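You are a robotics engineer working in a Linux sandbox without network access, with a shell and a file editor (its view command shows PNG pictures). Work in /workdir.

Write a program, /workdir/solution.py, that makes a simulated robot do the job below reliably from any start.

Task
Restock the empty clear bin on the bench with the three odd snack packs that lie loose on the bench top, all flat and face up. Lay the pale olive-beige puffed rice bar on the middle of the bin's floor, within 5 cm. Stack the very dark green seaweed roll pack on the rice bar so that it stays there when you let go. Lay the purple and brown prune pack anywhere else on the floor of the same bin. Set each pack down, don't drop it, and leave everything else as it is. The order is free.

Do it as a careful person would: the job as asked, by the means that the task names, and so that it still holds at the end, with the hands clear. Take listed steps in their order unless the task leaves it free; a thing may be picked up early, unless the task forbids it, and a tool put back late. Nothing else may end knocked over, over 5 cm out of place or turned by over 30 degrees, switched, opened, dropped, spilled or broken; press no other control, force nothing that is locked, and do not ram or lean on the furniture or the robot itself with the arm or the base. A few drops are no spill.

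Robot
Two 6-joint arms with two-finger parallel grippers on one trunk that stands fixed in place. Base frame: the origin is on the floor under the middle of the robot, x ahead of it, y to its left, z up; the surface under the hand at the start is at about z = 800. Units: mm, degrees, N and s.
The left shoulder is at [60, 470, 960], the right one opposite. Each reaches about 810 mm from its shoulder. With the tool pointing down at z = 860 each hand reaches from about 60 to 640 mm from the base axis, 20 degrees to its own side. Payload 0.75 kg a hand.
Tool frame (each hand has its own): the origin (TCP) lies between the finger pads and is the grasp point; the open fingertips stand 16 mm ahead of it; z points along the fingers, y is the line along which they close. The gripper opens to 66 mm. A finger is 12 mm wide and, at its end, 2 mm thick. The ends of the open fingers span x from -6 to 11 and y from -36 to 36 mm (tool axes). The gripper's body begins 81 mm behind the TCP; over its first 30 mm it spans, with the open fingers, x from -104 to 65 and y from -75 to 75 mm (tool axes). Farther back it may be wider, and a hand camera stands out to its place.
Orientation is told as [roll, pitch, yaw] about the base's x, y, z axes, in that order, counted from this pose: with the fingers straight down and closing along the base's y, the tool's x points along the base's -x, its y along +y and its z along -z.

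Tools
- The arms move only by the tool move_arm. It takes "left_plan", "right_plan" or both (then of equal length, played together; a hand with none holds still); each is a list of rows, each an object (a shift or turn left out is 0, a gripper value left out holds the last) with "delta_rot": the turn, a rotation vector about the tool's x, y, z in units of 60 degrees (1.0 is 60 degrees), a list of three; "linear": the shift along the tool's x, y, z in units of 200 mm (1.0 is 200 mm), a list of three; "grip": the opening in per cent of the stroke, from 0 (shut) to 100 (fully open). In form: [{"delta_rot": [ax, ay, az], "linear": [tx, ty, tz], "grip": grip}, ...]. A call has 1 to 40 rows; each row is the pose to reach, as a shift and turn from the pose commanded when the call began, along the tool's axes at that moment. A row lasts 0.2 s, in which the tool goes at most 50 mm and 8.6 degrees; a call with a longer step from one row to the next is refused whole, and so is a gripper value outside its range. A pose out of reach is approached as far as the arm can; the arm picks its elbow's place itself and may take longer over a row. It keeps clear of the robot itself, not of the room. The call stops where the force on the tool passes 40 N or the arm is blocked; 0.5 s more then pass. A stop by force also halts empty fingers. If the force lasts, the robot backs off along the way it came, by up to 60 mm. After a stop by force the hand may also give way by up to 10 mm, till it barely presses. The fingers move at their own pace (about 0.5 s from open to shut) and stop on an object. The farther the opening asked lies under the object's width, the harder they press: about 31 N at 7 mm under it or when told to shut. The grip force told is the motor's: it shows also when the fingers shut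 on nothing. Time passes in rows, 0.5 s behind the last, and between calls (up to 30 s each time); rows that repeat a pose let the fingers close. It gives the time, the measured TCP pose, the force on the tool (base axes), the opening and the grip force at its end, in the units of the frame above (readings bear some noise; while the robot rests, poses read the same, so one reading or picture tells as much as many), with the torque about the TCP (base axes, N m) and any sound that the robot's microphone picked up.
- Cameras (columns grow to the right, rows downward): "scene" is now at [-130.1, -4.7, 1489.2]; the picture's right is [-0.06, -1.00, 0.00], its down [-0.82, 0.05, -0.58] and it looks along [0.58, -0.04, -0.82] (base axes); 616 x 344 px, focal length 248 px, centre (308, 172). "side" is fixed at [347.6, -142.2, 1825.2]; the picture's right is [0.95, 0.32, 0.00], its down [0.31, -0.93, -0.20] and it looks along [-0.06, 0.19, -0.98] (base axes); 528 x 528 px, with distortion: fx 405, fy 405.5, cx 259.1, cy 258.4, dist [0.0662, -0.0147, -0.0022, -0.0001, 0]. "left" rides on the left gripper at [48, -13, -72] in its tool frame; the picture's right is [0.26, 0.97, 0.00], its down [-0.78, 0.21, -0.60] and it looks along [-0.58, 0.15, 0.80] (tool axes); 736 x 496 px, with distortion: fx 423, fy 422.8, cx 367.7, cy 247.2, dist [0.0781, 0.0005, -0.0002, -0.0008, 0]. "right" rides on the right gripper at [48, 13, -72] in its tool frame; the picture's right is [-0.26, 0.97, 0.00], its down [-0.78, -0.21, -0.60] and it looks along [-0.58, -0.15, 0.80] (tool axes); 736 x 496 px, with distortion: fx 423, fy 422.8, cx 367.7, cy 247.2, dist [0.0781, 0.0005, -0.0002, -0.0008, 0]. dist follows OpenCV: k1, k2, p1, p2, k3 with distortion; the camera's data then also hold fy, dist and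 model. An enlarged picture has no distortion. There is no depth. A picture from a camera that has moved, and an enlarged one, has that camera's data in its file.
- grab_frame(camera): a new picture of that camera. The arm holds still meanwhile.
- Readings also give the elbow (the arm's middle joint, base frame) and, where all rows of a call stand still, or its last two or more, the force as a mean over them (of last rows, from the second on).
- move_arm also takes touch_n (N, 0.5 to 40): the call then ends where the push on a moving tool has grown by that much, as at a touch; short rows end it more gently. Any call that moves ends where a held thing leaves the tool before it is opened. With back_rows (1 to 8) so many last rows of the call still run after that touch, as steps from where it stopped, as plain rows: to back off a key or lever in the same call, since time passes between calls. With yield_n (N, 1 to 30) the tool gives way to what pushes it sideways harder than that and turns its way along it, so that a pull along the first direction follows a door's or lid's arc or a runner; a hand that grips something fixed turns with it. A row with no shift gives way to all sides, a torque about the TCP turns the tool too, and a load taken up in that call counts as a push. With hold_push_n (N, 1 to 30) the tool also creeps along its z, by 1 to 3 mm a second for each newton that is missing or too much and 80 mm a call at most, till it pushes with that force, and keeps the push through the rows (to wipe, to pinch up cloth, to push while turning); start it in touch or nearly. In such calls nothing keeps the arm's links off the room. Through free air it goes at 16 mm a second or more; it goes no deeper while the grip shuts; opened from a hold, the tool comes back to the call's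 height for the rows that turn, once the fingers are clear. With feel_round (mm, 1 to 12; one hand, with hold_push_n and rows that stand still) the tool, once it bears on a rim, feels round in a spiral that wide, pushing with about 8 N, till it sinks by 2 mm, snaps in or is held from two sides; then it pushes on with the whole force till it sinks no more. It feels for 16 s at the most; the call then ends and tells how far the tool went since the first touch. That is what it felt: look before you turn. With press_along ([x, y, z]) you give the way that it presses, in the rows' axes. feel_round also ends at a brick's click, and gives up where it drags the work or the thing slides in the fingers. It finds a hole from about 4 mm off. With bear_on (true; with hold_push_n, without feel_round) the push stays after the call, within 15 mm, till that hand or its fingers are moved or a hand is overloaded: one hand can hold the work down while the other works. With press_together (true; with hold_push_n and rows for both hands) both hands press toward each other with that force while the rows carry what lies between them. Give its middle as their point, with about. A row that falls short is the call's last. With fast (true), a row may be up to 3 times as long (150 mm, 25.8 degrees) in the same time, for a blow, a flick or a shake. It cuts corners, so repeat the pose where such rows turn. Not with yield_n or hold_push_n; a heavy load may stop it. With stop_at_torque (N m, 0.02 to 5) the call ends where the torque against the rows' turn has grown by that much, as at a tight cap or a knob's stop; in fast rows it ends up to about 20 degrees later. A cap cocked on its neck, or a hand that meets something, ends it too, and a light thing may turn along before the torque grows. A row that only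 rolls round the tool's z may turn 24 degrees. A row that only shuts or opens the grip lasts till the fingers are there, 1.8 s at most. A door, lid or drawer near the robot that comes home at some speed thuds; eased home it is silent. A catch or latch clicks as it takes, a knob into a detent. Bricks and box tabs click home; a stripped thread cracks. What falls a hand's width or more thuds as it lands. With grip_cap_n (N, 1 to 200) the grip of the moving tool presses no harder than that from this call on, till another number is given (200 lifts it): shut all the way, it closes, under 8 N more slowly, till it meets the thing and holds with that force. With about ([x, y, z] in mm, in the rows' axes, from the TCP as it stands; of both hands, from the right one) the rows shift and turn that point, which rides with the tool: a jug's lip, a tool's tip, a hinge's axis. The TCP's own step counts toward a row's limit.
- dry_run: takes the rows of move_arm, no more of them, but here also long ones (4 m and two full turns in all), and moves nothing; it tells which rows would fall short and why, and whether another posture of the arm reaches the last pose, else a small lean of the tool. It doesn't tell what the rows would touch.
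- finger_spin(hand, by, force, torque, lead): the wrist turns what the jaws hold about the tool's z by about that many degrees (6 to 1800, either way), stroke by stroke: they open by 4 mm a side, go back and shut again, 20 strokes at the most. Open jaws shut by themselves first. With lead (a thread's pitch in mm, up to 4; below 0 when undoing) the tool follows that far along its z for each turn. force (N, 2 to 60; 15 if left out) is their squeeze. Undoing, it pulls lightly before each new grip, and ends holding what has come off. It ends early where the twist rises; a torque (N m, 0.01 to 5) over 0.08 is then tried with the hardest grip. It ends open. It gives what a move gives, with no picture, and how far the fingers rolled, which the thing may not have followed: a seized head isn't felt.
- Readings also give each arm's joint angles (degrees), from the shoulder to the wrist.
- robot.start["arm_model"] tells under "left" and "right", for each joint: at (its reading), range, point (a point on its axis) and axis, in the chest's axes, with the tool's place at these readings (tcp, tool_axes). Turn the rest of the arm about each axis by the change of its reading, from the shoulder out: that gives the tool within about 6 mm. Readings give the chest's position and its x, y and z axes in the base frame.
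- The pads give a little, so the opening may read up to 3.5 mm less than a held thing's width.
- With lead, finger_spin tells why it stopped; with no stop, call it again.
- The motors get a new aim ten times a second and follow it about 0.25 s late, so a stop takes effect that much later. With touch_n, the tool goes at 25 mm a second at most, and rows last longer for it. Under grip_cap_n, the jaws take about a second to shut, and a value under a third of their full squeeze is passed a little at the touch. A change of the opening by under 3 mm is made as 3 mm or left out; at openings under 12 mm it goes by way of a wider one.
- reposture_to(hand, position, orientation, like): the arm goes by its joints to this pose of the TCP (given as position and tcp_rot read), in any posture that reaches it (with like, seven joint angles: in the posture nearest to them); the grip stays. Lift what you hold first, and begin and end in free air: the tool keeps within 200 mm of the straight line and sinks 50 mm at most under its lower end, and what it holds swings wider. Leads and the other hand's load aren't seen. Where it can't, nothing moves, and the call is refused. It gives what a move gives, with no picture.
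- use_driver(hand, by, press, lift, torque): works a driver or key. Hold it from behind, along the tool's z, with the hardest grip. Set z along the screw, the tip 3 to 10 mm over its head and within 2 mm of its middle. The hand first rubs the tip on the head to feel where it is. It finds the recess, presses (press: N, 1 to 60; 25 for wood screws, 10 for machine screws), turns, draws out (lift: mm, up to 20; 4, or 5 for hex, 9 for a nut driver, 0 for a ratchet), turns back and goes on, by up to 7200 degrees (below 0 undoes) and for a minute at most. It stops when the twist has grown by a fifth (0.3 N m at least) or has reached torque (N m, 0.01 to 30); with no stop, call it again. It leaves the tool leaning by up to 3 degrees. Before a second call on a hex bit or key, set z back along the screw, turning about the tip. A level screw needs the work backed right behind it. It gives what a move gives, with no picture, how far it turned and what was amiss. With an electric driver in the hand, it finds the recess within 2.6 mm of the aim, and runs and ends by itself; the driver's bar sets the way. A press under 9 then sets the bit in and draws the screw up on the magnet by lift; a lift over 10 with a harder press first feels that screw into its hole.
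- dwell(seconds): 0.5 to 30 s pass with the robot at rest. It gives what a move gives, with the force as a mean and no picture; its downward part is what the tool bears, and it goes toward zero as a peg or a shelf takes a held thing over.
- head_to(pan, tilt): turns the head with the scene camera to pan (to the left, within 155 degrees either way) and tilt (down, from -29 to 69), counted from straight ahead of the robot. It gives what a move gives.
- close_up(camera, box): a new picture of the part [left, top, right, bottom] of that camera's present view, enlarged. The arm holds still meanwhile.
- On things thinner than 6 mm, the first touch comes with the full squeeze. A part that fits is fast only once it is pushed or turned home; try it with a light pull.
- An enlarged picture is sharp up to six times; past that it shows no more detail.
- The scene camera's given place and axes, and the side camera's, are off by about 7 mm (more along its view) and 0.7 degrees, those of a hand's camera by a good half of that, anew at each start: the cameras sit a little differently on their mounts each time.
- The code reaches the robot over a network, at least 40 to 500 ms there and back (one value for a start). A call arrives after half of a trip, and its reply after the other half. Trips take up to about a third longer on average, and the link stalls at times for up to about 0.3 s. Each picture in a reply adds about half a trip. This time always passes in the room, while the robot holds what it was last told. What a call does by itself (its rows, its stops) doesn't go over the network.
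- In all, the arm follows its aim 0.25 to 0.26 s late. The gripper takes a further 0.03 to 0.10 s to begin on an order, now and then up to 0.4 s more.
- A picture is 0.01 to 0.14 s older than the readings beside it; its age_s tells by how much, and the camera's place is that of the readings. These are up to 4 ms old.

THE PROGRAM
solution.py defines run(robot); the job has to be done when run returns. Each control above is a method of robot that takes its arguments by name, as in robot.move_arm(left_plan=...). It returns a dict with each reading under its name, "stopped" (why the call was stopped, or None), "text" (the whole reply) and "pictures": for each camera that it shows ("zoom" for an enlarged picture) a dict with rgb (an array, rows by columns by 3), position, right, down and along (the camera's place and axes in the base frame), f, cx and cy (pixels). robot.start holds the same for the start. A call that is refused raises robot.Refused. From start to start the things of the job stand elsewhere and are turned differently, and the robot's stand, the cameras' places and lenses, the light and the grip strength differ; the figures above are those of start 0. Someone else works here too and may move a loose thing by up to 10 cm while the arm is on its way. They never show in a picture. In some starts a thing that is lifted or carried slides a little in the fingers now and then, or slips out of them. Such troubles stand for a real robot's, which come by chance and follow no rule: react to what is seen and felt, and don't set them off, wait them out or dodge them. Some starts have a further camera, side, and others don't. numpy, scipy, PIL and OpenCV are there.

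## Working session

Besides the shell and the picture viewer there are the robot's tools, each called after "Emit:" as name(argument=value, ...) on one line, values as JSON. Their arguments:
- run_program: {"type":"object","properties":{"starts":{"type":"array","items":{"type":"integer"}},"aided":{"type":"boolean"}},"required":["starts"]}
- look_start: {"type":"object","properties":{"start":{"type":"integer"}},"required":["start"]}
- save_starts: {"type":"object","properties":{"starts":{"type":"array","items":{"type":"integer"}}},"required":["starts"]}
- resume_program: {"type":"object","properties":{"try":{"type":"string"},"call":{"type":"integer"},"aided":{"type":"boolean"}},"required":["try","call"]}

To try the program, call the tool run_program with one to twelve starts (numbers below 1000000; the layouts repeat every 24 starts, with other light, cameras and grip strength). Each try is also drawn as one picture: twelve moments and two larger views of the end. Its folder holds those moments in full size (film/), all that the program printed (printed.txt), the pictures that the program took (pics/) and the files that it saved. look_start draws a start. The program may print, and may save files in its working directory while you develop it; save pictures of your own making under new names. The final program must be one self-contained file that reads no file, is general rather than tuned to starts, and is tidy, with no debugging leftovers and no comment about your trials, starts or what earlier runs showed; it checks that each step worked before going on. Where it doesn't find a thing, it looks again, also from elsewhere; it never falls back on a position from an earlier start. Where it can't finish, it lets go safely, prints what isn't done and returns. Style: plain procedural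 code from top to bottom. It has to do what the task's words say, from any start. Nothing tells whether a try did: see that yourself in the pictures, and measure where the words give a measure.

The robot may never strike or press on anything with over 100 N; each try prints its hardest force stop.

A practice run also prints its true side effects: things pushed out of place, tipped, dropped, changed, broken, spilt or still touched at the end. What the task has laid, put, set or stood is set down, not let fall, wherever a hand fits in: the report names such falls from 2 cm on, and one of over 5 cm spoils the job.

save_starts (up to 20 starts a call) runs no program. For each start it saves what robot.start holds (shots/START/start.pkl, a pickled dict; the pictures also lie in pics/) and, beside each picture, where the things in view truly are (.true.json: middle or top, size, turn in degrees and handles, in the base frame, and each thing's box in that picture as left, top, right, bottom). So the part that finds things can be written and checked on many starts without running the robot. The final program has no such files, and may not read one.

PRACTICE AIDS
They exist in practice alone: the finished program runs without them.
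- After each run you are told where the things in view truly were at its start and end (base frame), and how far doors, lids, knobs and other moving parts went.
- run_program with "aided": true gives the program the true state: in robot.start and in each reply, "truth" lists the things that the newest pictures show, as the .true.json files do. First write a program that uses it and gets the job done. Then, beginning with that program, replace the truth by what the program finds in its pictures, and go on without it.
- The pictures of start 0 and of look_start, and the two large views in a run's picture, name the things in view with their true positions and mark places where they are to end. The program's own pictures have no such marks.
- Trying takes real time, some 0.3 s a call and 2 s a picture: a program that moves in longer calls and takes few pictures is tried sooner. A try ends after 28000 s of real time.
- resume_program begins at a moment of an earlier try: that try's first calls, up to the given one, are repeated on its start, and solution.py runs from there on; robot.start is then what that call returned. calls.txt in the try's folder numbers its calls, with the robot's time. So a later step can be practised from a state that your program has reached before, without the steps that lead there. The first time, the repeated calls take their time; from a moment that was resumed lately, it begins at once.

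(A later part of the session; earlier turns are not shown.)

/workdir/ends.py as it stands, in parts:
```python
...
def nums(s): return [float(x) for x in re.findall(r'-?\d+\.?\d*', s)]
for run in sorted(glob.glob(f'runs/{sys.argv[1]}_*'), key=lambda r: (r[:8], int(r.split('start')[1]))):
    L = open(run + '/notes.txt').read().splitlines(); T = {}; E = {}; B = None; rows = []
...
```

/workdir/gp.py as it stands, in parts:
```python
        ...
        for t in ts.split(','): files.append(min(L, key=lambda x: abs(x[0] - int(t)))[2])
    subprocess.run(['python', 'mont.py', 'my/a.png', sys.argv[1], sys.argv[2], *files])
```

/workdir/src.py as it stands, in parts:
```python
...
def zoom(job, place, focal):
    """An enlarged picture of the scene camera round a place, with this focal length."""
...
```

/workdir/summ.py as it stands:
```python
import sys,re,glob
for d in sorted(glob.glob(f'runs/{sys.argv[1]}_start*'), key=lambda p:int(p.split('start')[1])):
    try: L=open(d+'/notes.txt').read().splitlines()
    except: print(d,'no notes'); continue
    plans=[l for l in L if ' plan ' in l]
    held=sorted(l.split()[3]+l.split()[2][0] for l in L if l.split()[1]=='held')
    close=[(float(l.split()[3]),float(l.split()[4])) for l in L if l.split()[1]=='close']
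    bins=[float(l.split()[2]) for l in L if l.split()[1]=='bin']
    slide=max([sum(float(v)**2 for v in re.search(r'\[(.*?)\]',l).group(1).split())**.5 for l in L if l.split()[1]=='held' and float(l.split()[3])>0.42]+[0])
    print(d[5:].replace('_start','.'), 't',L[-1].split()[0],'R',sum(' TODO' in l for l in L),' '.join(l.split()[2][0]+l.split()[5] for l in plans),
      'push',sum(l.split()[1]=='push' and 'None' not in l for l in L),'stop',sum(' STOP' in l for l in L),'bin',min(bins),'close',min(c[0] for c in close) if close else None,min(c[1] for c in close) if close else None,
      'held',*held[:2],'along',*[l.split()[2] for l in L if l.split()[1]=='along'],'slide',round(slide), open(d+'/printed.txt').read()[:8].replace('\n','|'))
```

Emit:
run_program(starts=[127,143,137,140,128,124,129,133,120,122,130,123], aided=false)

```text
start 127: the program ran to its end; ended at 470 s after 367 calls; force stops 1, the hardest at 40 N; side effects: none; picture: runs/025_start127/film.png
truly, at the start (base frame, mm): puffed rice bar middle [317.0, 325.0, 814.0], turned -27.0 degrees; egg yolk cake bin top [413.0, 115.0, 804.0], turned -77.0 degrees; seaweed roll pack middle [362.0, -144.0, 811.0], turned 129.0 degrees; prune pack middle [373.0, -266.0, 811.0], turned 14.0 degrees; egg yolk cake bin middle [412.0, 115.0, 862.0], turned -77.0 degrees; egg cake key middle [671.0, 157.0, 880.0], slid to -0.0 (shut 0.0, open 2.0); bayberry key middle [671.0, 115.0, 880.0], slid to -0.0 (shut 0.0, open 2.0); ginger key middle [671.0, 199.0, 880.0], slid to -0.0 (shut 0.0, open 2.0); cracker key middle [671.0, 73.0, 880.0], slid to -0.0 (shut 0.0, open 2.0); wafer key middle [671.0, 241.0, 880.0], slid to -0.0 (shut 0.0, open 2.0); tare key middle [671.0, 31.0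, 880.0], slid to -0.0 (shut 0.0, open 2.0); print key middle [671.0, -11.0, 880.0], slid to -0.0 (shut 0.0, open 2.0); bayberry sachet middle [590.0, 388.0, 849.0], turned 173.0 degrees; bayberry sachet middle [615.0, -137.0, 812.0], turned -86.0 degrees; bayberry sachet middle [603.0, 383.0, 825.0], turned -91.0 degrees; egg cake pack middle [606.0, -238.0, 819.0], turned -93.0 degrees
truly, at the end (base frame, mm): puffed rice bar middle [386.0, 110.0, 815.0]; egg yolk cake bin top [413.0, 115.0, 804.0], turned -77.0 degrees; seaweed roll pack middle [392.0, 104.0, 835.0]; prune pack middle [490.0, 174.0, 813.0]; bayberry sachet middle [617.0, 499.0, 880.0], turned 61.0 degrees; bayberry sachet middle [590.0, 388.0, 849.0], turned 173.0 degrees; bayberry sachet middle [639.0, 516.0, 897.0], turned -92.0 degrees; bayberry sachet middle [613.0, 484.0, 846.0], turned -149.0 degrees; bayberry sachet middle [603.0, 383.0, 825.0], turned -91.0 degrees; bayberry sachet middle [652.0, 396.0, 888.0], turned 150.0 degrees; bayberry sachet middle [674.0, 500.0, 905.0], turned -74.0 degrees; bayberry sachet middle [651.0, 501.0, 858.0], turned 82.0 degrees; bayberry sachet middle [619.0, 502.0, 813.0], turned 68.0 degrees; paper bag middle [640.0, -450.0, 890.0]; bayberry sachet middle [654.0, 383.0, 848.0], turned 100.0 degrees; bayberry sachet middle [636.0, 401.0, 814.0], turned -144.0 degrees
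truly, parts that move: egg cake key slides from 0 (shut) to 2 (open) mm: -0 at the start, -0 to -0 on the way, -0 at the end; bayberry key slides from 0 (shut) to 2 (open) mm: -0 at the start, -0 to -0 on the way, -0 at the end; ginger key slides from 0 (shut) to 2 (open) mm: -0 at the start, -0 to -0 on the way, -0 at the end; cracker key slides from 0 (shut) to 2 (open) mm: -0 at the start, -0 to -0 on the way, -0 at the end; wafer key slides from 0 (shut) to 2 (open) mm: -0 at the start, -0 to -0 on the way, -0 at the end; tare key slides from 0 (shut) to 2 (open) mm: -0 at the start, -0 to -0 on the way, -0 at the end; print key slides from 0 (shut) to 2 (open) mm: -0 at the start, -0 to -0 on the way, -0 at the end; top middle bench drawer slides from 0 (shut) to 400 (open) mm: 0 at the start, 0 to 0 on the way, 0 at the end
Done: the three packs lie in the bin as asked.

start 143: the program ran to its end; ended at 340 s after 273 calls; force stops 0; side effects: none; picture: runs/025_start143/film.png
truly, at the start (base frame, mm): puffed rice bar middle [293.0, 360.0, 814.0], turned 70.0 degrees; egg yolk cake bin top [394.0, 114.0, 804.0], turned -93.0 degrees; seaweed roll pack middle [432.0, -130.0, 811.0], turned 37.0 degrees; prune pack middle [277.0, -291.0, 811.0], turned 114.0 degrees; egg yolk cake bin middle [393.0, 114.0, 862.0], turned -93.0 degrees; egg cake key middle [621.0, 157.0, 880.0], slid to -0.0 (shut 0.0, open 2.0); ginger key middle [621.0, 199.0, 880.0], slid to -0.0 (shut 0.0, open 2.0); bayberry key middle [621.0, 115.0, 880.0], slid to -0.0 (shut 0.0, open 2.0); wafer key middle [621.0, 241.0, 880.0], slid to -0.0 (shut 0.0, open 2.0); bayberry sachet middle [565.0, -137.0, 812.0], turned -86.0 degrees; cracker key middle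 [621.0, 73.0, 880.0], slid to -0.0 (shut 0.0, open 2.0); bayberry sachet middle [540.0, 388.0, 849.0], turned 173.0 degrees; egg cake pack middle [556.0, -238.0, 819.0], turned -93.0 degrees; tare key middle [621.0, 31.0, 880.0], slid to -0.0 (shut 0.0, open 2.0); print key middle [621.0, -11.0, 880.0], slid to -0.0 (shut 0.0, open 2.0); bayberry sachet middle [553.0, 383.0, 825.0], turned -91.0 degrees
truly, at the end (base frame, mm): puffed rice bar middle [420.0, 100.0, 816.0]; egg yolk cake bin top [394.0, 114.0, 804.0], turned -93.0 degrees; seaweed roll pack middle [419.0, 102.0, 837.0]; prune pack middle [314.0, 131.0, 813.0]; bayberry sachet middle [567.0, 499.0, 880.0], turned 61.0 degrees; bayberry sachet middle [540.0, 388.0, 849.0], turned 173.0 degrees; bayberry sachet middle [589.0, 516.0, 897.0], turned -92.0 degrees; bayberry sachet middle [563.0, 484.0, 846.0], turned -149.0 degrees; bayberry sachet middle [602.0, 396.0, 888.0], turned 150.0 degrees; bayberry sachet middle [553.0, 383.0, 825.0], turned -91.0 degrees; bayberry sachet middle [624.0, 500.0, 905.0], turned -74.0 degrees; paper bag middle [590.0, -450.0, 890.0]; bayberry sachet middle [604.0, 383.0, 848.0], turned 100.0 degrees; bayberry sachet middle [644.0, 388.0, 909.0], turned -176.0 degrees; bayberry sachet middle [657.0, 517.0, 905.0], turned 88.0 degrees; bayberry sachet middle [664.0, 373.0, 923.0], turned -93.0 degrees
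truly, parts that move: egg cake key slides from 0 (shut) to 2 (open) mm: -0 at the start, -0 to -0 on the way, -0 at the end; ginger key slides from 0 (shut) to 2 (open) mm: -0 at the start, -0 to -0 on the way, -0 at the end; bayberry key slides from 0 (shut) to 2 (open) mm: -0 at the start, -0 to -0 on the way, -0 at the end; wafer key slides from 0 (shut) to 2 (open) mm: -0 at the start, -0 to -0 on the way, -0 at the end; cracker key slides from 0 (shut) to 2 (open) mm: -0 at the start, -0 to -0 on the way, -0 at the end; tare key slides from 0 (shut) to 2 (open) mm: -0 at the start, -0 to -0 on the way, -0 at the end; print key slides from 0 (shut) to 2 (open) mm: -0 at the start, -0 to -0 on the way, -0 at the end; top middle bench drawer slides from 0 (shut) to 400 (open) mm: 0 at the start, 0 to 0 on the way, 0 at the end
Done: the three packs lie in the bin as asked.

start 137: the program ran to its end; ended at 341 s after 232 calls; force stops 0; side effects: none; picture: runs/025_start137/film.png
truly, at the start (base frame, mm): puffed rice bar middle [386.0, 235.0, 814.0], turned -59.0 degrees; egg yolk cake bin top [450.0, 50.0, 804.0], turned -90.0 degrees; seaweed roll pack middle [464.0, -261.0, 811.0], turned 99.0 degrees; prune pack middle [351.0, -246.0, 811.0], turned 17.0 degrees; egg yolk cake bin middle [449.0, 50.0, 862.0], turned -90.0 degrees; egg cake pack middle [606.0, -238.0, 819.0], turned -93.0 degrees; paper bag middle [640.0, -450.0, 890.0]; bayberry sachet middle [615.0, -137.0, 812.0], turned -86.0 degrees; returns tray middle [650.0, -195.0, 815.0], turned -90.0 degrees; soda cracker pack middle [695.0, -240.0, 816.0], turned -88.0 degrees; bayberry key middle [671.0, 115.0, 880.0], slid to -0.0 (shut 0.0, open 2.0); cracker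 key middle [671.0, 73.0, 880.0], slid to -0.0 (shut 0.0, open 2.0); egg cake key middle [671.0, 157.0, 880.0], slid to -0.0 (shut 0.0, open 2.0); tare key middle [671.0, 31.0, 880.0], slid to -0.0 (shut 0.0, open 2.0); ginger key middle [671.0, 199.0, 880.0], slid to -0.0 (shut 0.0, open 2.0); print key middle [671.0, -11.0, 880.0], slid to -0.0 (shut 0.0, open 2.0)
truly, at the end (base frame, mm): puffed rice bar middle [465.0, 68.0, 816.0]; egg yolk cake bin top [450.0, 50.0, 804.0], turned -90.0 degrees; seaweed roll pack middle [460.0, 61.0, 837.0]; prune pack middle [375.0, 64.0, 813.0]; bayberry sachet middle [617.0, 499.0, 880.0], turned 61.0 degrees; bayberry sachet middle [590.0, 388.0, 849.0], turned 173.0 degrees; bayberry sachet middle [639.0, 516.0, 897.0], turned -92.0 degrees; bayberry sachet middle [613.0, 484.0, 846.0], turned -149.0 degrees; bayberry sachet middle [603.0, 383.0, 825.0], turned -91.0 degrees; bayberry sachet middle [652.0, 395.0, 888.0], turned 150.0 degrees; bayberry sachet middle [674.0, 500.0, 905.0], turned -74.0 degrees; paper bag middle [640.0, -450.0, 890.0]; bayberry sachet middle [654.0, 383.0, 848.0], turned 100.0 degrees; bayberry sachet middle [694.0, 388.0, 909.0], turned -176.0 degrees; bayberry sachet middle [707.0, 517.0, 905.0], turned 88.0 degrees; bayberry sachet middle [714.0, 373.0, 923.0], turned -93.0 degrees
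truly, parts that move: bayberry key slides from 0 (shut) to 2 (open) mm: -0 at the start, -0 to -0 on the way, -0 at the end; cracker key slides from 0 (shut) to 2 (open) mm: -0 at the start, -0 to -0 on the way, -0 at the end; egg cake key slides from 0 (shut) to 2 (open) mm: -0 at the start, -0 to -0 on the way, -0 at the end; tare key slides from 0 (shut) to 2 (open) mm: -0 at the start, -0 to -0 on the way, -0 at the end; ginger key slides from 0 (shut) to 2 (open) mm: -0 at the start, -0 to -0 on the way, -0 at the end; print key slides from 0 (shut) to 2 (open) mm: -0 at the start, -0 to -0 on the way, -0 at the end; wafer key slides from 0 (shut) to 2 (open) mm: -0 at the start, -0 to -0 on the way, -0 at the end; top middle bench drawer slides from 0 (shut) to 400 (open) mm: 0 at the start, 0 to 0 on the way, 0 at the end
Done: the three packs lie in the bin as asked.

start 140: the program ran to its end; ended at 246 s after 207 calls; force stops 0; side effects: none; picture: runs/025_start140/film.png
truly, at the start (base frame, mm): puffed rice bar middle [316.0, 235.0, 814.0], turned 82.0 degrees; egg yolk cake bin top [450.0, -50.0, 804.0], turned -90.0 degrees; seaweed roll pack middle [464.0, -306.0, 811.0], turned -46.0 degrees; prune pack middle [327.0, -220.0, 811.0], turned -23.0 degrees; egg yolk cake bin middle [448.0, -50.0, 862.0], turned -90.0 degrees; bayberry sachet middle [590.0, 288.0, 849.0], turned 173.0 degrees; ginger key middle [671.0, 99.0, 880.0], slid to -0.0 (shut 0.0, open 2.0); wafer key middle [671.0, 141.0, 880.0], slid to -0.0 (shut 0.0, open 2.0); egg cake key middle [671.0, 57.0, 880.0], slid to -0.0 (shut 0.0, open 2.0); bayberry sachet middle [615.0, -237.0, 812.0], turned -86.0 degrees; bayberry key middle [671.0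, 15.0, 880.0], slid to -0.0 (shut 0.0, open 2.0); bayberry sachet middle [603.0, 283.0, 825.0], turned -91.0 degrees; egg cake pack middle [606.0, -338.0, 819.0], turned -93.0 degrees; cracker key middle [671.0, -27.0, 880.0], slid to -0.0 (shut 0.0, open 2.0); bayberry sachet middle [652.0, 295.0, 888.0], turned 150.0 degrees; print key middle [671.0, -111.0, 880.0], slid to -0.0 (shut 0.0, open 2.0)
truly, at the end (base frame, mm): puffed rice bar middle [432.0, -43.0, 816.0]; egg yolk cake bin top [450.0, -52.0, 804.0], turned -90.0 degrees; seaweed roll pack middle [437.0, -48.0, 836.0]; prune pack middle [535.0, -37.0, 813.0]; bayberry sachet middle [617.0, 399.0, 880.0], turned 61.0 degrees; bayberry sachet middle [639.0, 416.0, 897.0], turned -92.0 degrees; bayberry sachet middle [613.0, 384.0, 846.0], turned -149.0 degrees; bayberry sachet middle [590.0, 288.0, 849.0], turned 173.0 degrees; bayberry sachet middle [674.0, 400.0, 905.0], turned -74.0 degrees; paper bag middle [640.0, -550.0, 890.0]; bayberry sachet middle [603.0, 283.0, 825.0], turned -91.0 degrees; bayberry sachet middle [652.0, 295.0, 888.0], turned 150.0 degrees; egg cake pack middle [606.0, -338.0, 819.0], turned -93.0 degrees; bayberry sachet middle [707.0, 417.0, 905.0], turned 88.0 degrees
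truly, parts that move: ginger key slides from 0 (shut) to 2 (open) mm: -0 at the start, -0 to -0 on the way, -0 at the end; wafer key slides from 0 (shut) to 2 (open) mm: -0 at the start, -0 to -0 on the way, -0 at the end; egg cake key slides from 0 (shut) to 2 (open) mm: -0 at the start, -0 to -0 on the way, -0 at the end; bayberry key slides from 0 (shut) to 2 (open) mm: -0 at the start, -0 to -0 on the way, -0 at the end; cracker key slides from 0 (shut) to 2 (open) mm: -0 at the start, -0 to -0 on the way, -0 at the end; print key slides from 0 (shut) to 2 (open) mm: -0 at the start, -0 to -0 on the way, -0 at the end; tare key slides from 0 (shut) to 2 (open) mm: -0 at the start, -0 to -0 on the way, -0 at the end; top middle bench drawer slides from 0 (shut) to 400 (open) mm: 0 at the start, 0 to 0 on the way, 0 at the end
Done: the three packs lie in the bin as asked.

start 128: the program ran to its end; ended at 279 s after 209 calls; force stops 0; side effects: none; picture: runs/025_start128/film.png
truly, at the start (base frame, mm): puffed rice bar middle [333.0, 173.0, 814.0], turned 165.0 degrees; egg yolk cake bin top [400.0, 0.0, 804.0], turned -90.0 degrees; seaweed roll pack middle [310.0, -184.0, 811.0], turned -65.0 degrees; prune pack middle [326.0, -314.0, 811.0], turned -177.0 degrees; egg yolk cake bin middle [398.0, 0.0, 862.0], turned -90.0 degrees; egg cake pack middle [556.0, -288.0, 819.0], turned -93.0 degrees; bayberry sachet middle [565.0, -187.0, 812.0], turned -86.0 degrees; returns tray middle [600.0, -245.0, 815.0], turned -90.0 degrees; soda cracker pack middle [645.0, -290.0, 816.0], turned -88.0 degrees; bayberry key middle [621.0, 65.0, 880.0], slid to -0.0 (shut 0.0, open 2.0); egg cake key middle [621.0, 107.0, 880.0],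 slid to -0.0 (shut 0.0, open 2.0); cracker key middle [621.0, 23.0, 880.0], slid to -0.0 (shut 0.0, open 2.0); ginger key middle [621.0, 149.0, 880.0], slid to -0.0 (shut 0.0, open 2.0); paper bag middle [590.0, -500.0, 890.0]; tare key middle [621.0, -19.0, 880.0], slid to -0.0 (shut 0.0, open 2.0); wafer key middle [621.0, 191.0, 880.0], slid to -0.0 (shut 0.0, open 2.0)
truly, at the end (base frame, mm): puffed rice bar middle [427.0, 14.0, 816.0]; egg yolk cake bin top [400.0, -1.0, 804.0], turned -90.0 degrees; seaweed roll pack middle [432.0, 11.0, 836.0]; prune pack middle [314.0, 0.0, 813.0]; bayberry sachet middle [567.0, 449.0, 880.0], turned 61.0 degrees; bayberry sachet middle [589.0, 466.0, 897.0], turned -92.0 degrees; bayberry sachet middle [563.0, 434.0, 846.0], turned -149.0 degrees; bayberry sachet middle [540.0, 338.0, 849.0], turned 173.0 degrees; bayberry sachet middle [624.0, 450.0, 905.0], turned -74.0 degrees; bayberry sachet middle [601.0, 451.0, 858.0], turned 82.0 degrees; paper bag middle [590.0, -500.0, 890.0]; bayberry sachet middle [570.0, 452.0, 813.0], turned 68.0 degrees; bayberry sachet middle [602.0, 345.0, 888.0], turned 150.0 degrees; bayberry sachet middle [553.0, 333.0, 825.0], turned -91.0 degrees; bayberry sachet middle [657.0, 467.0, 905.0], turned 88.0 degrees; bayberry sachet middle [604.0, 333.0, 848.0], turned 100.0 degrees
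truly, parts that move: bayberry key slides from 0 (shut) to 2 (open) mm: -0 at the start, -0 to -0 on the way, -0 at the end; egg cake key slides from 0 (shut) to 2 (open) mm: -0 at the start, -0 to -0 on the way, -0 at the end; cracker key slides from 0 (shut) to 2 (open) mm: -0 at the start, -0 to -0 on the way, -0 at the end; ginger key slides from 0 (shut) to 2 (open) mm: -0 at the start, -0 to -0 on the way, -0 at the end; tare key slides from 0 (shut) to 2 (open) mm: -0 at the start, -0 to -0 on the way, -0 at the end; wafer key slides from 0 (shut) to 2 (open) mm: -0 at the start, -0 to -0 on the way, -0 at the end; print key slides from 0 (shut) to 2 (open) mm: -0 at the start, -0 to -0 on the way, -0 at the end; top middle bench drawer slides from 0 (shut) to 400 (open) mm: 0 at the start, 0 to 0 on the way, 0 at the end
Done: the three packs lie in the bin as asked.

start 124: the program ran to its end; ended at 248 s after 191 calls; force stops 0; side effects: none; picture: runs/025_start124/film.png
truly, at the start (base frame, mm): puffed rice bar middle [265.0, 198.0, 814.0], turned 122.0 degrees; egg yolk cake bin top [369.0, 0.0, 804.0], turned -89.0 degrees; seaweed roll pack middle [426.0, -338.0, 811.0], turned -133.0 degrees; prune pack middle [296.0, -310.0, 811.0], turned -123.0 degrees; egg yolk cake bin middle [368.0, 0.0, 862.0], turned -89.0 degrees; egg cake pack middle [556.0, -338.0, 819.0], turned -93.0 degrees; egg cake key middle [621.0, 57.0, 880.0], slid to -0.0 (shut 0.0, open 2.0); ginger key middle [621.0, 99.0, 880.0], slid to -0.0 (shut 0.0, open 2.0); bayberry key middle [621.0, 15.0, 880.0], slid to -0.0 (shut 0.0, open 2.0); paper bag middle [590.0, -550.0, 890.0]; wafer key middle [621.0, 141.0, 880.0], slid to -0.0 (shut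 0.0, open 2.0); cracker key middle [621.0, -27.0, 880.0], slid to -0.0 (shut 0.0, open 2.0); bayberry sachet middle [565.0, -237.0, 812.0], turned -86.0 degrees; returns tray middle [600.0, -295.0, 815.0], turned -90.0 degrees; tare key middle [621.0, -69.0, 880.0], slid to -0.0 (shut 0.0, open 2.0); bayberry sachet middle [540.0, 288.0, 849.0], turned 173.0 degrees
truly, at the end (base frame, mm): puffed rice bar middle [389.0, 14.0, 816.0]; egg yolk cake bin top [369.0, 0.0, 804.0], turned -89.0 degrees; seaweed roll pack middle [391.0, 9.0, 836.0]; prune pack middle [295.0, -14.0, 813.0]; bayberry sachet middle [567.0, 399.0, 880.0], turned 61.0 degrees; bayberry sachet middle [589.0, 416.0, 897.0], turned -92.0 degrees; bayberry sachet middle [563.0, 384.0, 846.0], turned -149.0 degrees; bayberry sachet middle [624.0, 400.0, 905.0], turned -74.0 degrees; bayberry sachet middle [540.0, 288.0, 849.0], turned 173.0 degrees; bayberry sachet middle [601.0, 401.0, 858.0], turned 82.0 degrees; paper bag middle [590.0, -550.0, 890.0]; bayberry sachet middle [602.0, 295.0, 888.0], turned 150.0 degrees; egg cake pack middle [556.0, -338.0, 819.0], turned -93.0 degrees; bayberry sachet middle [657.0, 417.0, 905.0], turned 88.0 degrees; bayberry sachet middle [553.0, 283.0, 825.0], turned -91.0 degrees; bayberry sachet middle [604.0, 283.0, 848.0], turned 100.0 degrees
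truly, parts that move: egg cake key slides from 0 (shut) to 2 (open) mm: -0 at the start, -0 to -0 on the way, -0 at the end; ginger key slides from 0 (shut) to 2 (open) mm: -0 at the start, -0 to -0 on the way, -0 at the end; bayberry key slides from 0 (shut) to 2 (open) mm: -0 at the start, -0 to -0 on the way, -0 at the end; wafer key slides from 0 (shut) to 2 (open) mm: -0 at the start, -0 to -0 on the way, -0 at the end; cracker key slides from 0 (shut) to 2 (open) mm: -0 at the start, -0 to -0 on the way, -0 at the end; tare key slides from 0 (shut) to 2 (open) mm: -0 at the start, -0 to -0 on the way, -0 at the end; top middle bench drawer slides from 0 (shut) to 400 (open) mm: 0 at the start, 0 to 0 on the way, 0 at the end; print key slides from 0 (shut) to 2 (open) mm: -0 at the start, -0 to -0 on the way, -0 at the end
Done: the three packs lie in the bin as asked.

start 129: the program ran to its end; ended at 261 s after 222 calls; force stops 0; side effects: none; picture: runs/025_start129/film.png
truly, at the start (base frame, mm): puffed rice bar middle [329.0, 244.0, 814.0], turned -89.0 degrees; egg yolk cake bin top [400.0, 0.0, 804.0], turned -90.0 degrees; seaweed roll pack middle [376.0, -345.0, 811.0], turned -62.0 degrees; prune pack middle [313.0, -185.0, 811.0], turned 45.0 degrees; egg yolk cake bin middle [398.0, 0.0, 862.0], turned -90.0 degrees; egg cake key middle [621.0, 107.0, 880.0], slid to -0.0 (shut 0.0, open 2.0); bayberry key middle [621.0, 65.0, 880.0], slid to -0.0 (shut 0.0, open 2.0); ginger key middle [621.0, 149.0, 880.0], slid to -0.0 (shut 0.0, open 2.0); cracker key middle [621.0, 23.0, 880.0], slid to -0.0 (shut 0.0, open 2.0); wafer key middle [621.0, 191.0, 880.0], slid to -0.0 (shut 0.0, open 2.0); tare key middle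 [621.0, -19.0, 880.0], slid to -0.0 (shut 0.0, open 2.0); print key middle [621.0, -61.0, 880.0], slid to -0.0 (shut 0.0, open 2.0); bayberry sachet middle [540.0, 338.0, 849.0], turned 173.0 degrees; bayberry sachet middle [553.0, 333.0, 825.0], turned -91.0 degrees; bayberry sachet middle [602.0, 345.0, 888.0], turned 150.0 degrees; bayberry sachet middle [604.0, 333.0, 848.0], turned 100.0 degrees
truly, at the end (base frame, mm): puffed rice bar middle [377.0, -8.0, 816.0]; egg yolk cake bin top [400.0, 0.0, 804.0], turned -90.0 degrees; seaweed roll pack middle [377.0, -9.0, 836.0]; prune pack middle [478.0, 19.0, 813.0]; bayberry sachet middle [567.0, 449.0, 880.0], turned 61.0 degrees; bayberry sachet middle [589.0, 466.0, 897.0], turned -92.0 degrees; bayberry sachet middle [563.0, 434.0, 846.0], turned -149.0 degrees; bayberry sachet middle [540.0, 338.0, 849.0], turned 173.0 degrees; bayberry sachet middle [624.0, 450.0, 905.0], turned -74.0 degrees; bayberry sachet middle [601.0, 451.0, 858.0], turned 82.0 degrees; paper bag middle [590.0, -500.0, 890.0]; bayberry sachet middle [602.0, 345.0, 888.0], turned 150.0 degrees; bayberry sachet middle [553.0, 333.0, 825.0], turned -91.0 degrees; bayberry sachet middle [657.0, 467.0, 905.0], turned 88.0 degrees; bayberry sachet middle [604.0, 333.0, 848.0], turned 100.0 degrees; bayberry sachet middle [644.0, 338.0, 909.0], turned -176.0 degrees
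truly, parts that move: egg cake key slides from 0 (shut) to 2 (open) mm: -0 at the start, -0 to -0 on the way, -0 at the end; bayberry key slides from 0 (shut) to 2 (open) mm: -0 at the start, -0 to -0 on the way, -0 at the end; ginger key slides from 0 (shut) to 2 (open) mm: -0 at the start, -0 to -0 on the way, -0 at the end; cracker key slides from 0 (shut) to 2 (open) mm: -0 at the start, -0 to -0 on the way, -0 at the end; wafer key slides from 0 (shut) to 2 (open) mm: -0 at the start, -0 to -0 on the way, -0 at the end; tare key slides from 0 (shut) to 2 (open) mm: -0 at the start, -0 to -0 on the way, -0 at the end; print key slides from 0 (shut) to 2 (open) mm: -0 at the start, -0 to -0 on the way, -0 at the end; top middle bench drawer slides from 0 (shut) to 400 (open) mm: 0 at the start, 0 to 0 on the way, 0 at the end
Done: the three packs lie in the bin as asked.

start 133: the program ran to its end; ended at 300 s after 228 calls; force stops 0; side effects: none; picture: runs/025_start133/film.png
truly, at the start (base frame, mm): puffed rice bar middle [512.0, 241.0, 814.0], turned 7.0 degrees; egg yolk cake bin top [419.0, 68.0, 804.0], turned 85.0 degrees; seaweed roll pack middle [480.0, -207.0, 811.0], turned -73.0 degrees; prune pack middle [348.0, -184.0, 811.0], turned -136.0 degrees; ginger biscuit pack middle [589.0, 884.0, 834.0], turned -91.0 degrees; ginger biscuit pack middle [654.0, 882.0, 880.0], turned -91.0 degrees; ginger biscuit pack middle [635.0, 883.0, 834.0], turned -91.0 degrees; ginger biscuit pack middle [606.0, 989.0, 878.0], turned -88.0 degrees; ginger biscuit pack middle [591.0, 990.0, 833.0], turned -91.0 degrees; ginger biscuit pack middle [682.0, 882.0, 837.0], turned -91.0 degrees; ginger biscuit pack middle [639.0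, 989.0, 836.0], turned -91.0 degrees; bayberry sachet middle [639.0, 516.0, 897.0], turned -92.0 degrees; bayberry sachet middle [617.0, 499.0, 880.0], turned 61.0 degrees; egg yolk cake bin middle [421.0, 68.0, 862.0], turned 85.0 degrees; ginger biscuit pack middle [723.0, 883.0, 837.0], turned -91.0 degrees; ginger biscuit pack middle [689.0, 981.0, 885.0], turned -83.0 degrees
truly, at the end (base frame, mm): puffed rice bar middle [450.0, 67.0, 816.0]; egg yolk cake bin top [419.0, 68.0, 804.0], turned 85.0 degrees; seaweed roll pack middle [455.0, 63.0, 836.0]; prune pack middle [355.0, 77.0, 813.0]; bayberry sachet middle [617.0, 499.0, 880.0], turned 61.0 degrees; bayberry sachet middle [590.0, 388.0, 849.0], turned 173.0 degrees; bayberry sachet middle [639.0, 516.0, 897.0], turned -92.0 degrees; bayberry sachet middle [613.0, 484.0, 846.0], turned -149.0 degrees; bayberry sachet middle [603.0, 383.0, 825.0], turned -91.0 degrees; bayberry sachet middle [652.0, 395.0, 888.0], turned 150.0 degrees; bayberry sachet middle [674.0, 500.0, 905.0], turned -74.0 degrees; paper bag middle [640.0, -450.0, 890.0]; bayberry sachet middle [620.0, 502.0, 813.0], turned 68.0 degrees; bayberry sachet middle [654.0, 383.0, 848.0], turned 100.0 degrees; bayberry sachet middle [694.0, 388.0, 909.0], turned -176.0 degrees; bayberry sachet middle [707.0, 517.0, 905.0], turned 88.0 degrees
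truly, parts that move: wafer key slides from 0 (shut) to 2 (open) mm: -0 at the start, -0 to -0 on the way, -0 at the end; ginger key slides from 0 (shut) to 2 (open) mm: -0 at the start, -0 to -0 on the way, -0 at the end; egg cake key slides from 0 (shut) to 2 (open) mm: -0 at the start, -0 to -0 on the way, -0 at the end; bayberry key slides from 0 (shut) to 2 (open) mm: -0 at the start, -0 to -0 on the way, -0 at the end; cracker key slides from 0 (shut) to 2 (open) mm: -0 at the start, -0 to -0 on the way, -0 at the end; tare key slides from 0 (shut) to 2 (open) mm: -0 at the start, -0 to -0 on the way, -0 at the end; top middle bench drawer slides from 0 (shut) to 400 (open) mm: 0 at the start, 0 to 0 on the way, 0 at the end; print key slides from 0 (shut) to 2 (open) mm: -0 at the start, -0 to -0 on the way, -0 at the end
Done: the three packs lie in the bin as asked.

start 120: the program ran to its end; ended at 258 s after 200 calls; force stops 0; side effects: none; picture: runs/025_start120/film.png
truly, at the start (base frame, mm): puffed rice bar middle [439.0, 302.0, 814.0], turned -67.0 degrees; egg yolk cake bin top [412.0, 51.0, 804.0], turned -63.0 degrees; seaweed roll pack middle [457.0, -312.0, 811.0], turned -68.0 degrees; prune pack middle [301.0, -298.0, 811.0], turned -107.0 degrees; egg yolk cake bin middle [411.0, 50.0, 862.0], turned -63.0 degrees; egg cake pack middle [606.0, -288.0, 819.0], turned -93.0 degrees; bayberry sachet middle [615.0, -187.0, 812.0], turned -86.0 degrees; returns tray middle [650.0, -245.0, 815.0], turned -90.0 degrees; print key middle [671.0, -61.0, 880.0], slid to -0.0 (shut 0.0, open 2.0); tare key middle [671.0, -19.0, 880.0], slid to -0.0 (shut 0.0, open 2.0); soda cracker pack middle [695.0, -290.0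, 816.0], turned -88.0 degrees; cracker key middle [671.0, 23.0, 880.0], slid to -0.0 (shut 0.0, open 2.0); paper bag middle [640.0, -500.0, 890.0]; bayberry key middle [671.0, 65.0, 880.0], slid to -0.0 (shut 0.0, open 2.0); egg cake key middle [671.0, 107.0, 880.0], slid to -0.0 (shut 0.0, open 2.0); ginger key middle [671.0, 149.0, 880.0], slid to -0.0 (shut 0.0, open 2.0)
truly, at the end (base frame, mm): puffed rice bar middle [430.0, 69.0, 816.0]; egg yolk cake bin top [412.0, 51.0, 804.0], turned -63.0 degrees; seaweed roll pack middle [431.0, 66.0, 837.0]; prune pack middle [328.0, 11.0, 813.0]; bayberry sachet middle [617.0, 449.0, 880.0], turned 61.0 degrees; bayberry sachet middle [639.0, 466.0, 897.0], turned -92.0 degrees; bayberry sachet middle [613.0, 434.0, 846.0], turned -149.0 degrees; bayberry sachet middle [590.0, 338.0, 849.0], turned 173.0 degrees; bayberry sachet middle [674.0, 450.0, 905.0], turned -74.0 degrees; bayberry sachet middle [651.0, 451.0, 858.0], turned 82.0 degrees; bayberry sachet middle [620.0, 452.0, 813.0], turned 68.0 degrees; bayberry sachet middle [603.0, 333.0, 825.0], turned -91.0 degrees; paper bag middle [640.0, -500.0, 890.0]; bayberry sachet middle [652.0, 345.0, 888.0], turned 150.0 degrees; bayberry sachet middle [637.0, 351.0, 814.0], turned -144.0 degrees; bayberry sachet middle [707.0, 467.0, 905.0], turned 88.0 degrees
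truly, parts that move: print key slides from 0 (shut) to 2 (open) mm: -0 at the start, -0 to -0 on the way, -0 at the end; tare key slides from 0 (shut) to 2 (open) mm: -0 at the start, -0 to -0 on the way, -0 at the end; cracker key slides from 0 (shut) to 2 (open) mm: -0 at the start, -0 to -0 on the way, -0 at the end; bayberry key slides from 0 (shut) to 2 (open) mm: -0 at the start, -0 to -0 on the way, -0 at the end; egg cake key slides from 0 (shut) to 2 (open) mm: -0 at the start, -0 to -0 on the way, -0 at the end; ginger key slides from 0 (shut) to 2 (open) mm: -0 at the start, -0 to -0 on the way, -0 at the end; wafer key slides from 0 (shut) to 2 (open) mm: -0 at the start, -0 to -0 on the way, -0 at the end; top middle bench drawer slides from 0 (shut) to 400 (open) mm: 0 at the start, 0 to 0 on the way, 0 at the end
Done: the three packs lie in the bin as asked.

start 122: the program ran to its end; ended at 213 s after 186 calls; force stops 0; side effects: none; picture: runs/025_start122/film.png
truly, at the start (base frame, mm): puffed rice bar middle [524.0, 249.0, 814.0], turned -77.0 degrees; egg yolk cake bin top [450.0, 50.0, 804.0], turned -90.0 degrees; seaweed roll pack middle [492.0, -226.0, 811.0], turned 73.0 degrees; prune pack middle [311.0, -171.0, 811.0], turned -54.0 degrees; egg yolk cake bin middle [448.0, 50.0, 862.0], turned -90.0 degrees; bayberry key middle [671.0, 115.0, 880.0], slid to -0.0 (shut 0.0, open 2.0); cracker key middle [671.0, 73.0, 880.0], slid to -0.0 (shut 0.0, open 2.0); egg cake key middle [671.0, 157.0, 880.0], slid to -0.0 (shut 0.0, open 2.0); tare key middle [671.0, 31.0, 880.0], slid to -0.0 (shut 0.0, open 2.0); bayberry sachet middle [615.0, -137.0, 812.0], turned -86.0 degrees; egg cake pack middle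 [606.0, -238.0, 819.0], turned -93.0 degrees; ginger key middle [671.0, 199.0, 880.0], slid to -0.0 (shut 0.0, open 2.0); print key middle [671.0, -11.0, 880.0], slid to -0.0 (shut 0.0, open 2.0); wafer key middle [671.0, 241.0, 880.0], slid to -0.0 (shut 0.0, open 2.0); returns tray middle [650.0, -195.0, 815.0], turned -90.0 degrees; bayberry sachet middle [590.0, 388.0, 849.0], turned 173.0 degrees
truly, at the end (base frame, mm): puffed rice bar middle [469.0, 59.0, 815.0]; egg yolk cake bin top [450.0, 50.0, 804.0], turned -90.0 degrees; seaweed roll pack middle [472.0, 58.0, 836.0]; prune pack middle [384.0, 55.0, 813.0]; bayberry sachet middle [617.0, 499.0, 880.0], turned 61.0 degrees; bayberry sachet middle [590.0, 388.0, 849.0], turned 173.0 degrees; bayberry sachet middle [639.0, 516.0, 897.0], turned -92.0 degrees; bayberry sachet middle [613.0, 484.0, 846.0], turned -149.0 degrees; bayberry sachet middle [603.0, 383.0, 825.0], turned -91.0 degrees; bayberry sachet middle [652.0, 396.0, 888.0], turned 150.0 degrees; bayberry sachet middle [674.0, 500.0, 905.0], turned -74.0 degrees; paper bag middle [640.0, -450.0, 890.0]; bayberry sachet middle [651.0, 501.0, 858.0], turned 82.0 degrees; bayberry sachet middle [619.0, 502.0, 813.0], turned 68.0 degrees; bayberry sachet middle [654.0, 383.0, 848.0], turned 100.0 degrees; bayberry sachet middle [636.0, 401.0, 814.0], turned -144.0 degrees
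truly, parts that move: bayberry key slides from 0 (shut) to 2 (open) mm: -0 at the start, -0 to -0 on the way, -0 at the end; cracker key slides from 0 (shut) to 2 (open) mm: -0 at the start, -0 to -0 on the way, -0 at the end; egg cake key slides from 0 (shut) to 2 (open) mm: -0 at the start, -0 to -0 on the way, -0 at the end; tare key slides from 0 (shut) to 2 (open) mm: -0 at the start, -0 to -0 on the way, -0 at the end; ginger key slides from 0 (shut) to 2 (open) mm: -0 at the start, -0 to -0 on the way, -0 at the end; print key slides from 0 (shut) to 2 (open) mm: -0 at the start, -0 to -0 on the way, -0 at the end; wafer key slides from 0 (shut) to 2 (open) mm: -0 at the start, -0 to -0 on the way, -0 at the end; top middle bench drawer slides from 0 (shut) to 400 (open) mm: 0 at the start, 0 to 0 on the way, 0 at the end
Done: the three packs lie in the bin as asked.

start 130: the program ran to its end; ended at 301 s after 200 calls; force stops 0; side effects: none; picture: runs/025_start130/film.png
truly, at the start (base frame, mm): puffed rice bar middle [265.0, 318.0, 814.0], turned 162.0 degrees; egg yolk cake bin top [392.0, 79.0, 804.0], turned 91.0 degrees; seaweed roll pack middle [346.0, -141.0, 811.0], turned -85.0 degrees; prune pack middle [320.0, -281.0, 811.0], turned -112.0 degrees; egg yolk cake bin middle [393.0, 79.0, 862.0], turned 91.0 degrees; egg cake key middle [621.0, 107.0, 880.0], slid to -0.0 (shut 0.0, open 2.0); ginger key middle [621.0, 149.0, 880.0], slid to -0.0 (shut 0.0, open 2.0); bayberry key middle [621.0, 65.0, 880.0], slid to -0.0 (shut 0.0, open 2.0); wafer key middle [621.0, 191.0, 880.0], slid to -0.0 (shut 0.0, open 2.0); cracker key middle [621.0, 23.0, 880.0], slid to -0.0 (shut 0.0, open 2.0); tare key middle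 [621.0, -19.0, 880.0], slid to -0.0 (shut 0.0, open 2.0); bayberry sachet middle [540.0, 338.0, 849.0], turned 173.0 degrees; bayberry sachet middle [553.0, 333.0, 825.0], turned -91.0 degrees; print key middle [621.0, -61.0, 880.0], slid to -0.0 (shut 0.0, open 2.0); bayberry sachet middle [602.0, 346.0, 888.0], turned 150.0 degrees; bayberry sachet middle [604.0, 333.0, 848.0], turned 100.0 degrees
truly, at the end (base frame, mm): puffed rice bar middle [413.0, 93.0, 816.0]; egg yolk cake bin top [387.0, 76.0, 804.0], turned 91.0 degrees; seaweed roll pack middle [412.0, 83.0, 836.0]; prune pack middle [310.0, 88.0, 813.0]; bayberry sachet middle [567.0, 449.0, 880.0], turned 61.0 degrees; bayberry sachet middle [589.0, 466.0, 897.0], turned -92.0 degrees; bayberry sachet middle [563.0, 434.0, 846.0], turned -149.0 degrees; bayberry sachet middle [540.0, 338.0, 849.0], turned 173.0 degrees; bayberry sachet middle [624.0, 450.0, 905.0], turned -74.0 degrees; bayberry sachet middle [601.0, 451.0, 858.0], turned 82.0 degrees; paper bag middle [590.0, -500.0, 890.0]; bayberry sachet middle [569.0, 452.0, 813.0], turned 68.0 degrees; bayberry sachet middle [602.0, 346.0, 888.0], turned 150.0 degrees; bayberry sachet middle [553.0, 333.0, 825.0], turned -91.0 degrees; bayberry sachet middle [657.0, 467.0, 905.0], turned 88.0 degrees; bayberry sachet middle [604.0, 333.0, 848.0], turned 100.0 degrees
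truly, parts that move: egg cake key slides from 0 (shut) to 2 (open) mm: -0 at the start, -0 to -0 on the way, -0 at the end; ginger key slides from 0 (shut) to 2 (open) mm: -0 at the start, -0 to -0 on the way, -0 at the end; bayberry key slides from 0 (shut) to 2 (open) mm: -0 at the start, -0 to -0 on the way, -0 at the end; wafer key slides from 0 (shut) to 2 (open) mm: -0 at the start, -0 to -0 on the way, -0 at the end; cracker key slides from 0 (shut) to 2 (open) mm: -0 at the start, -0 to -0 on the way, -0 at the end; tare key slides from 0 (shut) to 2 (open) mm: -0 at the start, -0 to -0 on the way, -0 at the end; print key slides from 0 (shut) to 2 (open) mm: -0 at the start, -0 to -0 on the way, -0 at the end; top middle bench drawer slides from 0 (shut) to 400 (open) mm: 0 at the start, 0 to 0 on the way, 0 at the end
Done: the three packs lie in the bin as asked.

start 123: the program ran to its end; ended at 267 s after 183 calls; force stops 0; side effects: none; picture: runs/025_start123/film.png
truly, at the start (base frame, mm): puffed rice bar middle [312.0, 306.0, 814.0], turned -128.0 degrees; egg yolk cake bin top [359.0, 62.0, 804.0], turned 91.0 degrees; seaweed roll pack middle [402.0, -272.0, 811.0], turned -68.0 degrees; prune pack middle [303.0, -233.0, 811.0], turned -84.0 degrees; egg yolk cake bin middle [361.0, 62.0, 862.0], turned 91.0 degrees; bayberry sachet middle [565.0, -187.0, 812.0], turned -86.0 degrees; egg cake pack middle [556.0, -288.0, 819.0], turned -93.0 degrees; print key middle [621.0, -61.0, 880.0], slid to -0.0 (shut 0.0, open 2.0); tare key middle [621.0, -19.0, 880.0], slid to -0.0 (shut 0.0, open 2.0); returns tray middle [600.0, -245.0, 815.0], turned -90.0 degrees; bayberry key middle [621.0, 65.0, 880.0],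 slid to -0.0 (shut 0.0, open 2.0); egg cake key middle [621.0, 107.0, 880.0], slid to -0.0 (shut 0.0, open 2.0); cracker key middle [621.0, 23.0, 880.0], slid to -0.0 (shut 0.0, open 2.0); ginger key middle [621.0, 149.0, 880.0], slid to -0.0 (shut 0.0, open 2.0); wafer key middle [621.0, 191.0, 880.0], slid to -0.0 (shut 0.0, open 2.0); soda cracker pack middle [645.0, -290.0, 816.0], turned -88.0 degrees
truly, at the end (base frame, mm): puffed rice bar middle [325.0, 72.0, 816.0]; egg yolk cake bin top [359.0, 62.0, 804.0], turned 91.0 degrees; seaweed roll pack middle [323.0, 69.0, 837.0]; prune pack middle [431.0, 61.0, 813.0]; bayberry sachet middle [567.0, 449.0, 880.0], turned 61.0 degrees; bayberry sachet middle [589.0, 466.0, 897.0], turned -92.0 degrees; bayberry sachet middle [563.0, 434.0, 846.0], turned -149.0 degrees; bayberry sachet middle [540.0, 338.0, 849.0], turned 173.0 degrees; bayberry sachet middle [624.0, 450.0, 905.0], turned -74.0 degrees; bayberry sachet middle [601.0, 451.0, 858.0], turned 82.0 degrees; bayberry sachet middle [570.0, 452.0, 813.0], turned 68.0 degrees; paper bag middle [590.0, -500.0, 890.0]; bayberry sachet middle [602.0, 345.0, 888.0], turned 150.0 degrees; bayberry sachet middle [553.0, 333.0, 825.0], turned -91.0 degrees; bayberry sachet middle [657.0, 467.0, 905.0], turned 88.0 degrees; bayberry sachet middle [604.0, 333.0, 848.0], turned 100.0 degrees
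truly, parts that move: print key slides from 0 (shut) to 2 (open) mm: -0 at the start, -0 to -0 on the way, -0 at the end; tare key slides from 0 (shut) to 2 (open) mm: -0 at the start, -0 to -0 on the way, -0 at the end; bayberry key slides from 0 (shut) to 2 (open) mm: -0 at the start, -0 to -0 on the way, -0 at the end; egg cake key slides from 0 (shut) to 2 (open) mm: -0 at the start, -0 to -0 on the way, -0 at the end; cracker key slides from 0 (shut) to 2 (open) mm: -0 at the start, -0 to -0 on the way, -0 at the end; ginger key slides from 0 (shut) to 2 (open) mm: -0 at the start, -0 to -0 on the way, -0 at the end; wafer key slides from 0 (shut) to 2 (open) mm: -0 at the start, -0 to -0 on the way, -0 at the end; top middle bench drawer slides from 0 (shut) to 400 (open) mm: 0 at the start, 0 to 0 on the way, 0 at the end
Done: the three packs lie in the bin as asked.
```

```bash
cd /workdir; python summ.py 025; cat > endpics.py <<'E'
import glob, re, sys, cv2, numpy as np
ims=[]
for run in sorted(glob.glob(f'runs/{sys.argv[1]}_*'), key=lambda r:int(r.split('start')[1])):
    zs=sorted(glob.glob(run+'/pics/*zoom.png')); im=cv2.imread(zs[-1]); h,w=im.shape[:2]
    im=cv2.resize(im[:, w//2-int(h*.6):w//2+int(h*.6)],(300,250)); cv2.putText(im,run.split('start')[1],(4,20),0,0.7,(0,0,255),2); ims.append(im)
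while len(ims)%6: ims.append(0*ims[0])
cv2.imwrite('my/a.png',np.vstack([np.hstack(ims[i:i+6]) for i in range(0,len(ims),6)]))
E
python endpics.py 025; grep -vE " (scene|slant|TODO) " runs/025_start127/notes.txt | cut -c1-200 | sed -n '14,200p' | grep -E "plan|STOP|packs|down|drift|at grasp"
```

```text
025.120 t 254 R 5 r0.09 p0.1 s0.12 s0.08 push 0 stop 0 bin 0.94 close 0.14 0.1 held 0.58p 0.59p along slide 5 Done: th
025.122 t 208 R 4 r0.16 p0.19 s0.22 push 0 stop 1 bin 0.92 close 0.36 0.65 held 0.48s 0.48s along slide 4 Done: th
025.123 t 259 R 4 r0.05 p0.19 s0.01 push 0 stop 0 bin 0.92 close 0.45 0.83 held 0.42s 0.44s along slide 4 Done: th
025.124 t 242 R 5 r0.41 r0.07 p0.09 s0.05 push 0 stop 0 bin 0.9 close 0.25 0.08 held 0.60s 0.62s along slide 4 Done: th
025.127 t 464 R 9 r0.06 r0.11 p1.2 s0.22 p1.35 p0.5 p0.66 p0.78 p0.41 push 0 stop 3 bin 0.93 close 0.27 0.03 held 0.59s 0.64s along slide 4 Done: th
025.128 t 273 R 5 r0.55 r0.05 p0.05 s0.08 push 0 stop 0 bin 0.91 close 0.4 0.74 held 0.48s 0.48s along slide 8 Done: th
025.129 t 257 R 6 r0.04 r0.05 p0.41 p0.1 s0.03 push 0 stop 1 bin 0.89 close 0.2 0.0 held 0.76s 0.76s along slide 5 Done: th
025.130 t 293 R 4 r0.07 p0.12 s0.12 s0.04 push 0 stop 0 bin 0.91 close 0.41 0.71 held 0.36s 0.55s along slide 6 Done: th
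025.133 t 294 R 5 r0.52 r0.13 p0.09 s0.37 push 0 stop 0 bin 0.91 close 0.36 0.85 held 0.59s 0.60s along slide 4 Done: th
025.137 t 334 R 5 r0.54 r0.08 p0.17 s0.13 push 0 stop 0 bin 0.92 close 0.37 0.79 held 0.61p 0.62p along slide 6 Done: th
025.140 t 242 R 4 r0.06 p1.13 s0.02 p1.13 push 0 stop 0 bin 0.93 close 0.33 0.59 held 0.47p 0.55p along slide 4 Done: th
025.143 t 335 R 6 r0.05 p0.27 p0.07 s0.26 s0.04 push 0 stop 0 bin 0.94 close 0.35 0.83 held 0.54p 0.55p along slide 6 Done: th
87 down [ 0.2 -0.4 1.4 -0.3 -0.1 0.1] [3.7, -3.2, 4.8]
97 packs {'seaweed': ([ 385., -153., 811., 130., 4.]), 'prune': ([ 398., -276., 811., 14., 3.]), 'rice': ([407., 104., 818., 46., 0.])} #24
97 plan prune aside risk 1.2 1.2 0.02 ('right', 10, 0) [-24. -0.] 30 44
97 plan seaweed stack risk 0.22 0.22 0.01 ('right', 20, 0) [-30. -0.] 30 28
122 drift right [-22.5 7.8 0.1 1.4 0. ]
139 drift right [-26.6 7.6 -3. 0.4 0. ]
149 at grasp [ 1. 0.7 0.6 -0.2 0.1 -0.1] [4.1, 2.1, 5.1]
152 STOP right stopped in row 5 (right hand): the held thing left the tool; the commanded pose is now the measured one [ 357. -148. 815. 0. 20. 130.] [3.8, 2.2, 2.7]
184 down [-0.9 0.9 -0.3 0.2 -0.2 0.1] [-10.3, -24.0, 0.5]
194 packs {'seaweed': ([410., 96., 837., 36., 9.]), 'prune': ([ 398., -276., 811., 14., 3.]), 'rice': ([407., 104., 818., 46., 0.])} #41
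194 plan prune bench risk 1.35 1.35 0.0 ('right', 0, 0) [-114. -215.] 0 314
215 drift right [-23. 10.4 0.9 1.1 0. ]
220 at grasp [-0.4 -0.4 0.6 -0.1 -0.1 0.1] [3.0, 0.4, 5.8]
245 down [ 0.4 0.4 1.5 0.2 -0.1 0.1] [2.7, 1.7, 4.5]
255 packs {'seaweed': ([410., 97., 837., 36., 9.]), 'prune': ([ 370., -121., 811., -47., 5.]), 'rice': ([407., 104., 818., 46., 0.])} #55
255 plan prune push risk 0.5 0.5 ('right', 20, 450, 45, -30)
272 drift right [-22.6 10.2 0.4 4.7 0. ]
298 packs {'seaweed': ([410., 97., 837., 35., 9.]), 'prune': ([ 332., -168., 811., -44., 3.]), 'rice': ([407., 104., 818., 46., 0.])} #64
298 plan prune push risk 0.66 0.66 ('right', 10, 90, -45, 5)
315 drift right [-20.4 7.9 -0.7 2.5 0. ]
332 STOP right stopped in row 4 (right hand): the force on the tool passed its limit at 40 N (the readings are from after the stop); the commanded pose is now the measured one [ 286. -189. 818. 0. 9. 
342 packs {'seaweed': ([410., 97., 837., 36., 9.]), 'prune': ([ 332., -168., 811., -44., 3.]), 'rice': ([407., 104., 818., 46., 0.])} #73
342 plan prune push risk 0.78 0.78 ('right', 10, 90, -45, 5)
360 drift right [-21. 6.7 -1.7 1.6 0. ]
387 packs {'seaweed': ([410., 97., 837., 35., 9.]), 'prune': ([ 353., -143., 811., -43., 4.]), 'rice': ([407., 104., 818., 46., 0.])} #82
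387 plan prune aside risk 0.41 0.41 0.23 ('left', 30, 0) [84. 36.] 20 58
411 drift left [-16.6 11.8 -3.3 5.3 0. ]
424 at grasp [ 0.7 -1.4 2.5 -0.4 0.5 0.4] [7.7, -20.6, 5.0]
427 STOP left stopped in row 5 (left hand): the held thing left the tool; the commanded pose is now the measured one [ 330. -131. 817. 0. 30. -37.] [-6.6, 17.5, -0.9]
454 down [-1.2 -0.9 0.8 0. -0. -0.1] [-2.7, 2.5, 4.4]
464 packs {'seaweed': ([410., 97., 837., 36., 10.]), 'prune': ([514., 169., 815., 60., 2.]), 'rice': ([407., 104., 818., 46., 0.])} #96
```

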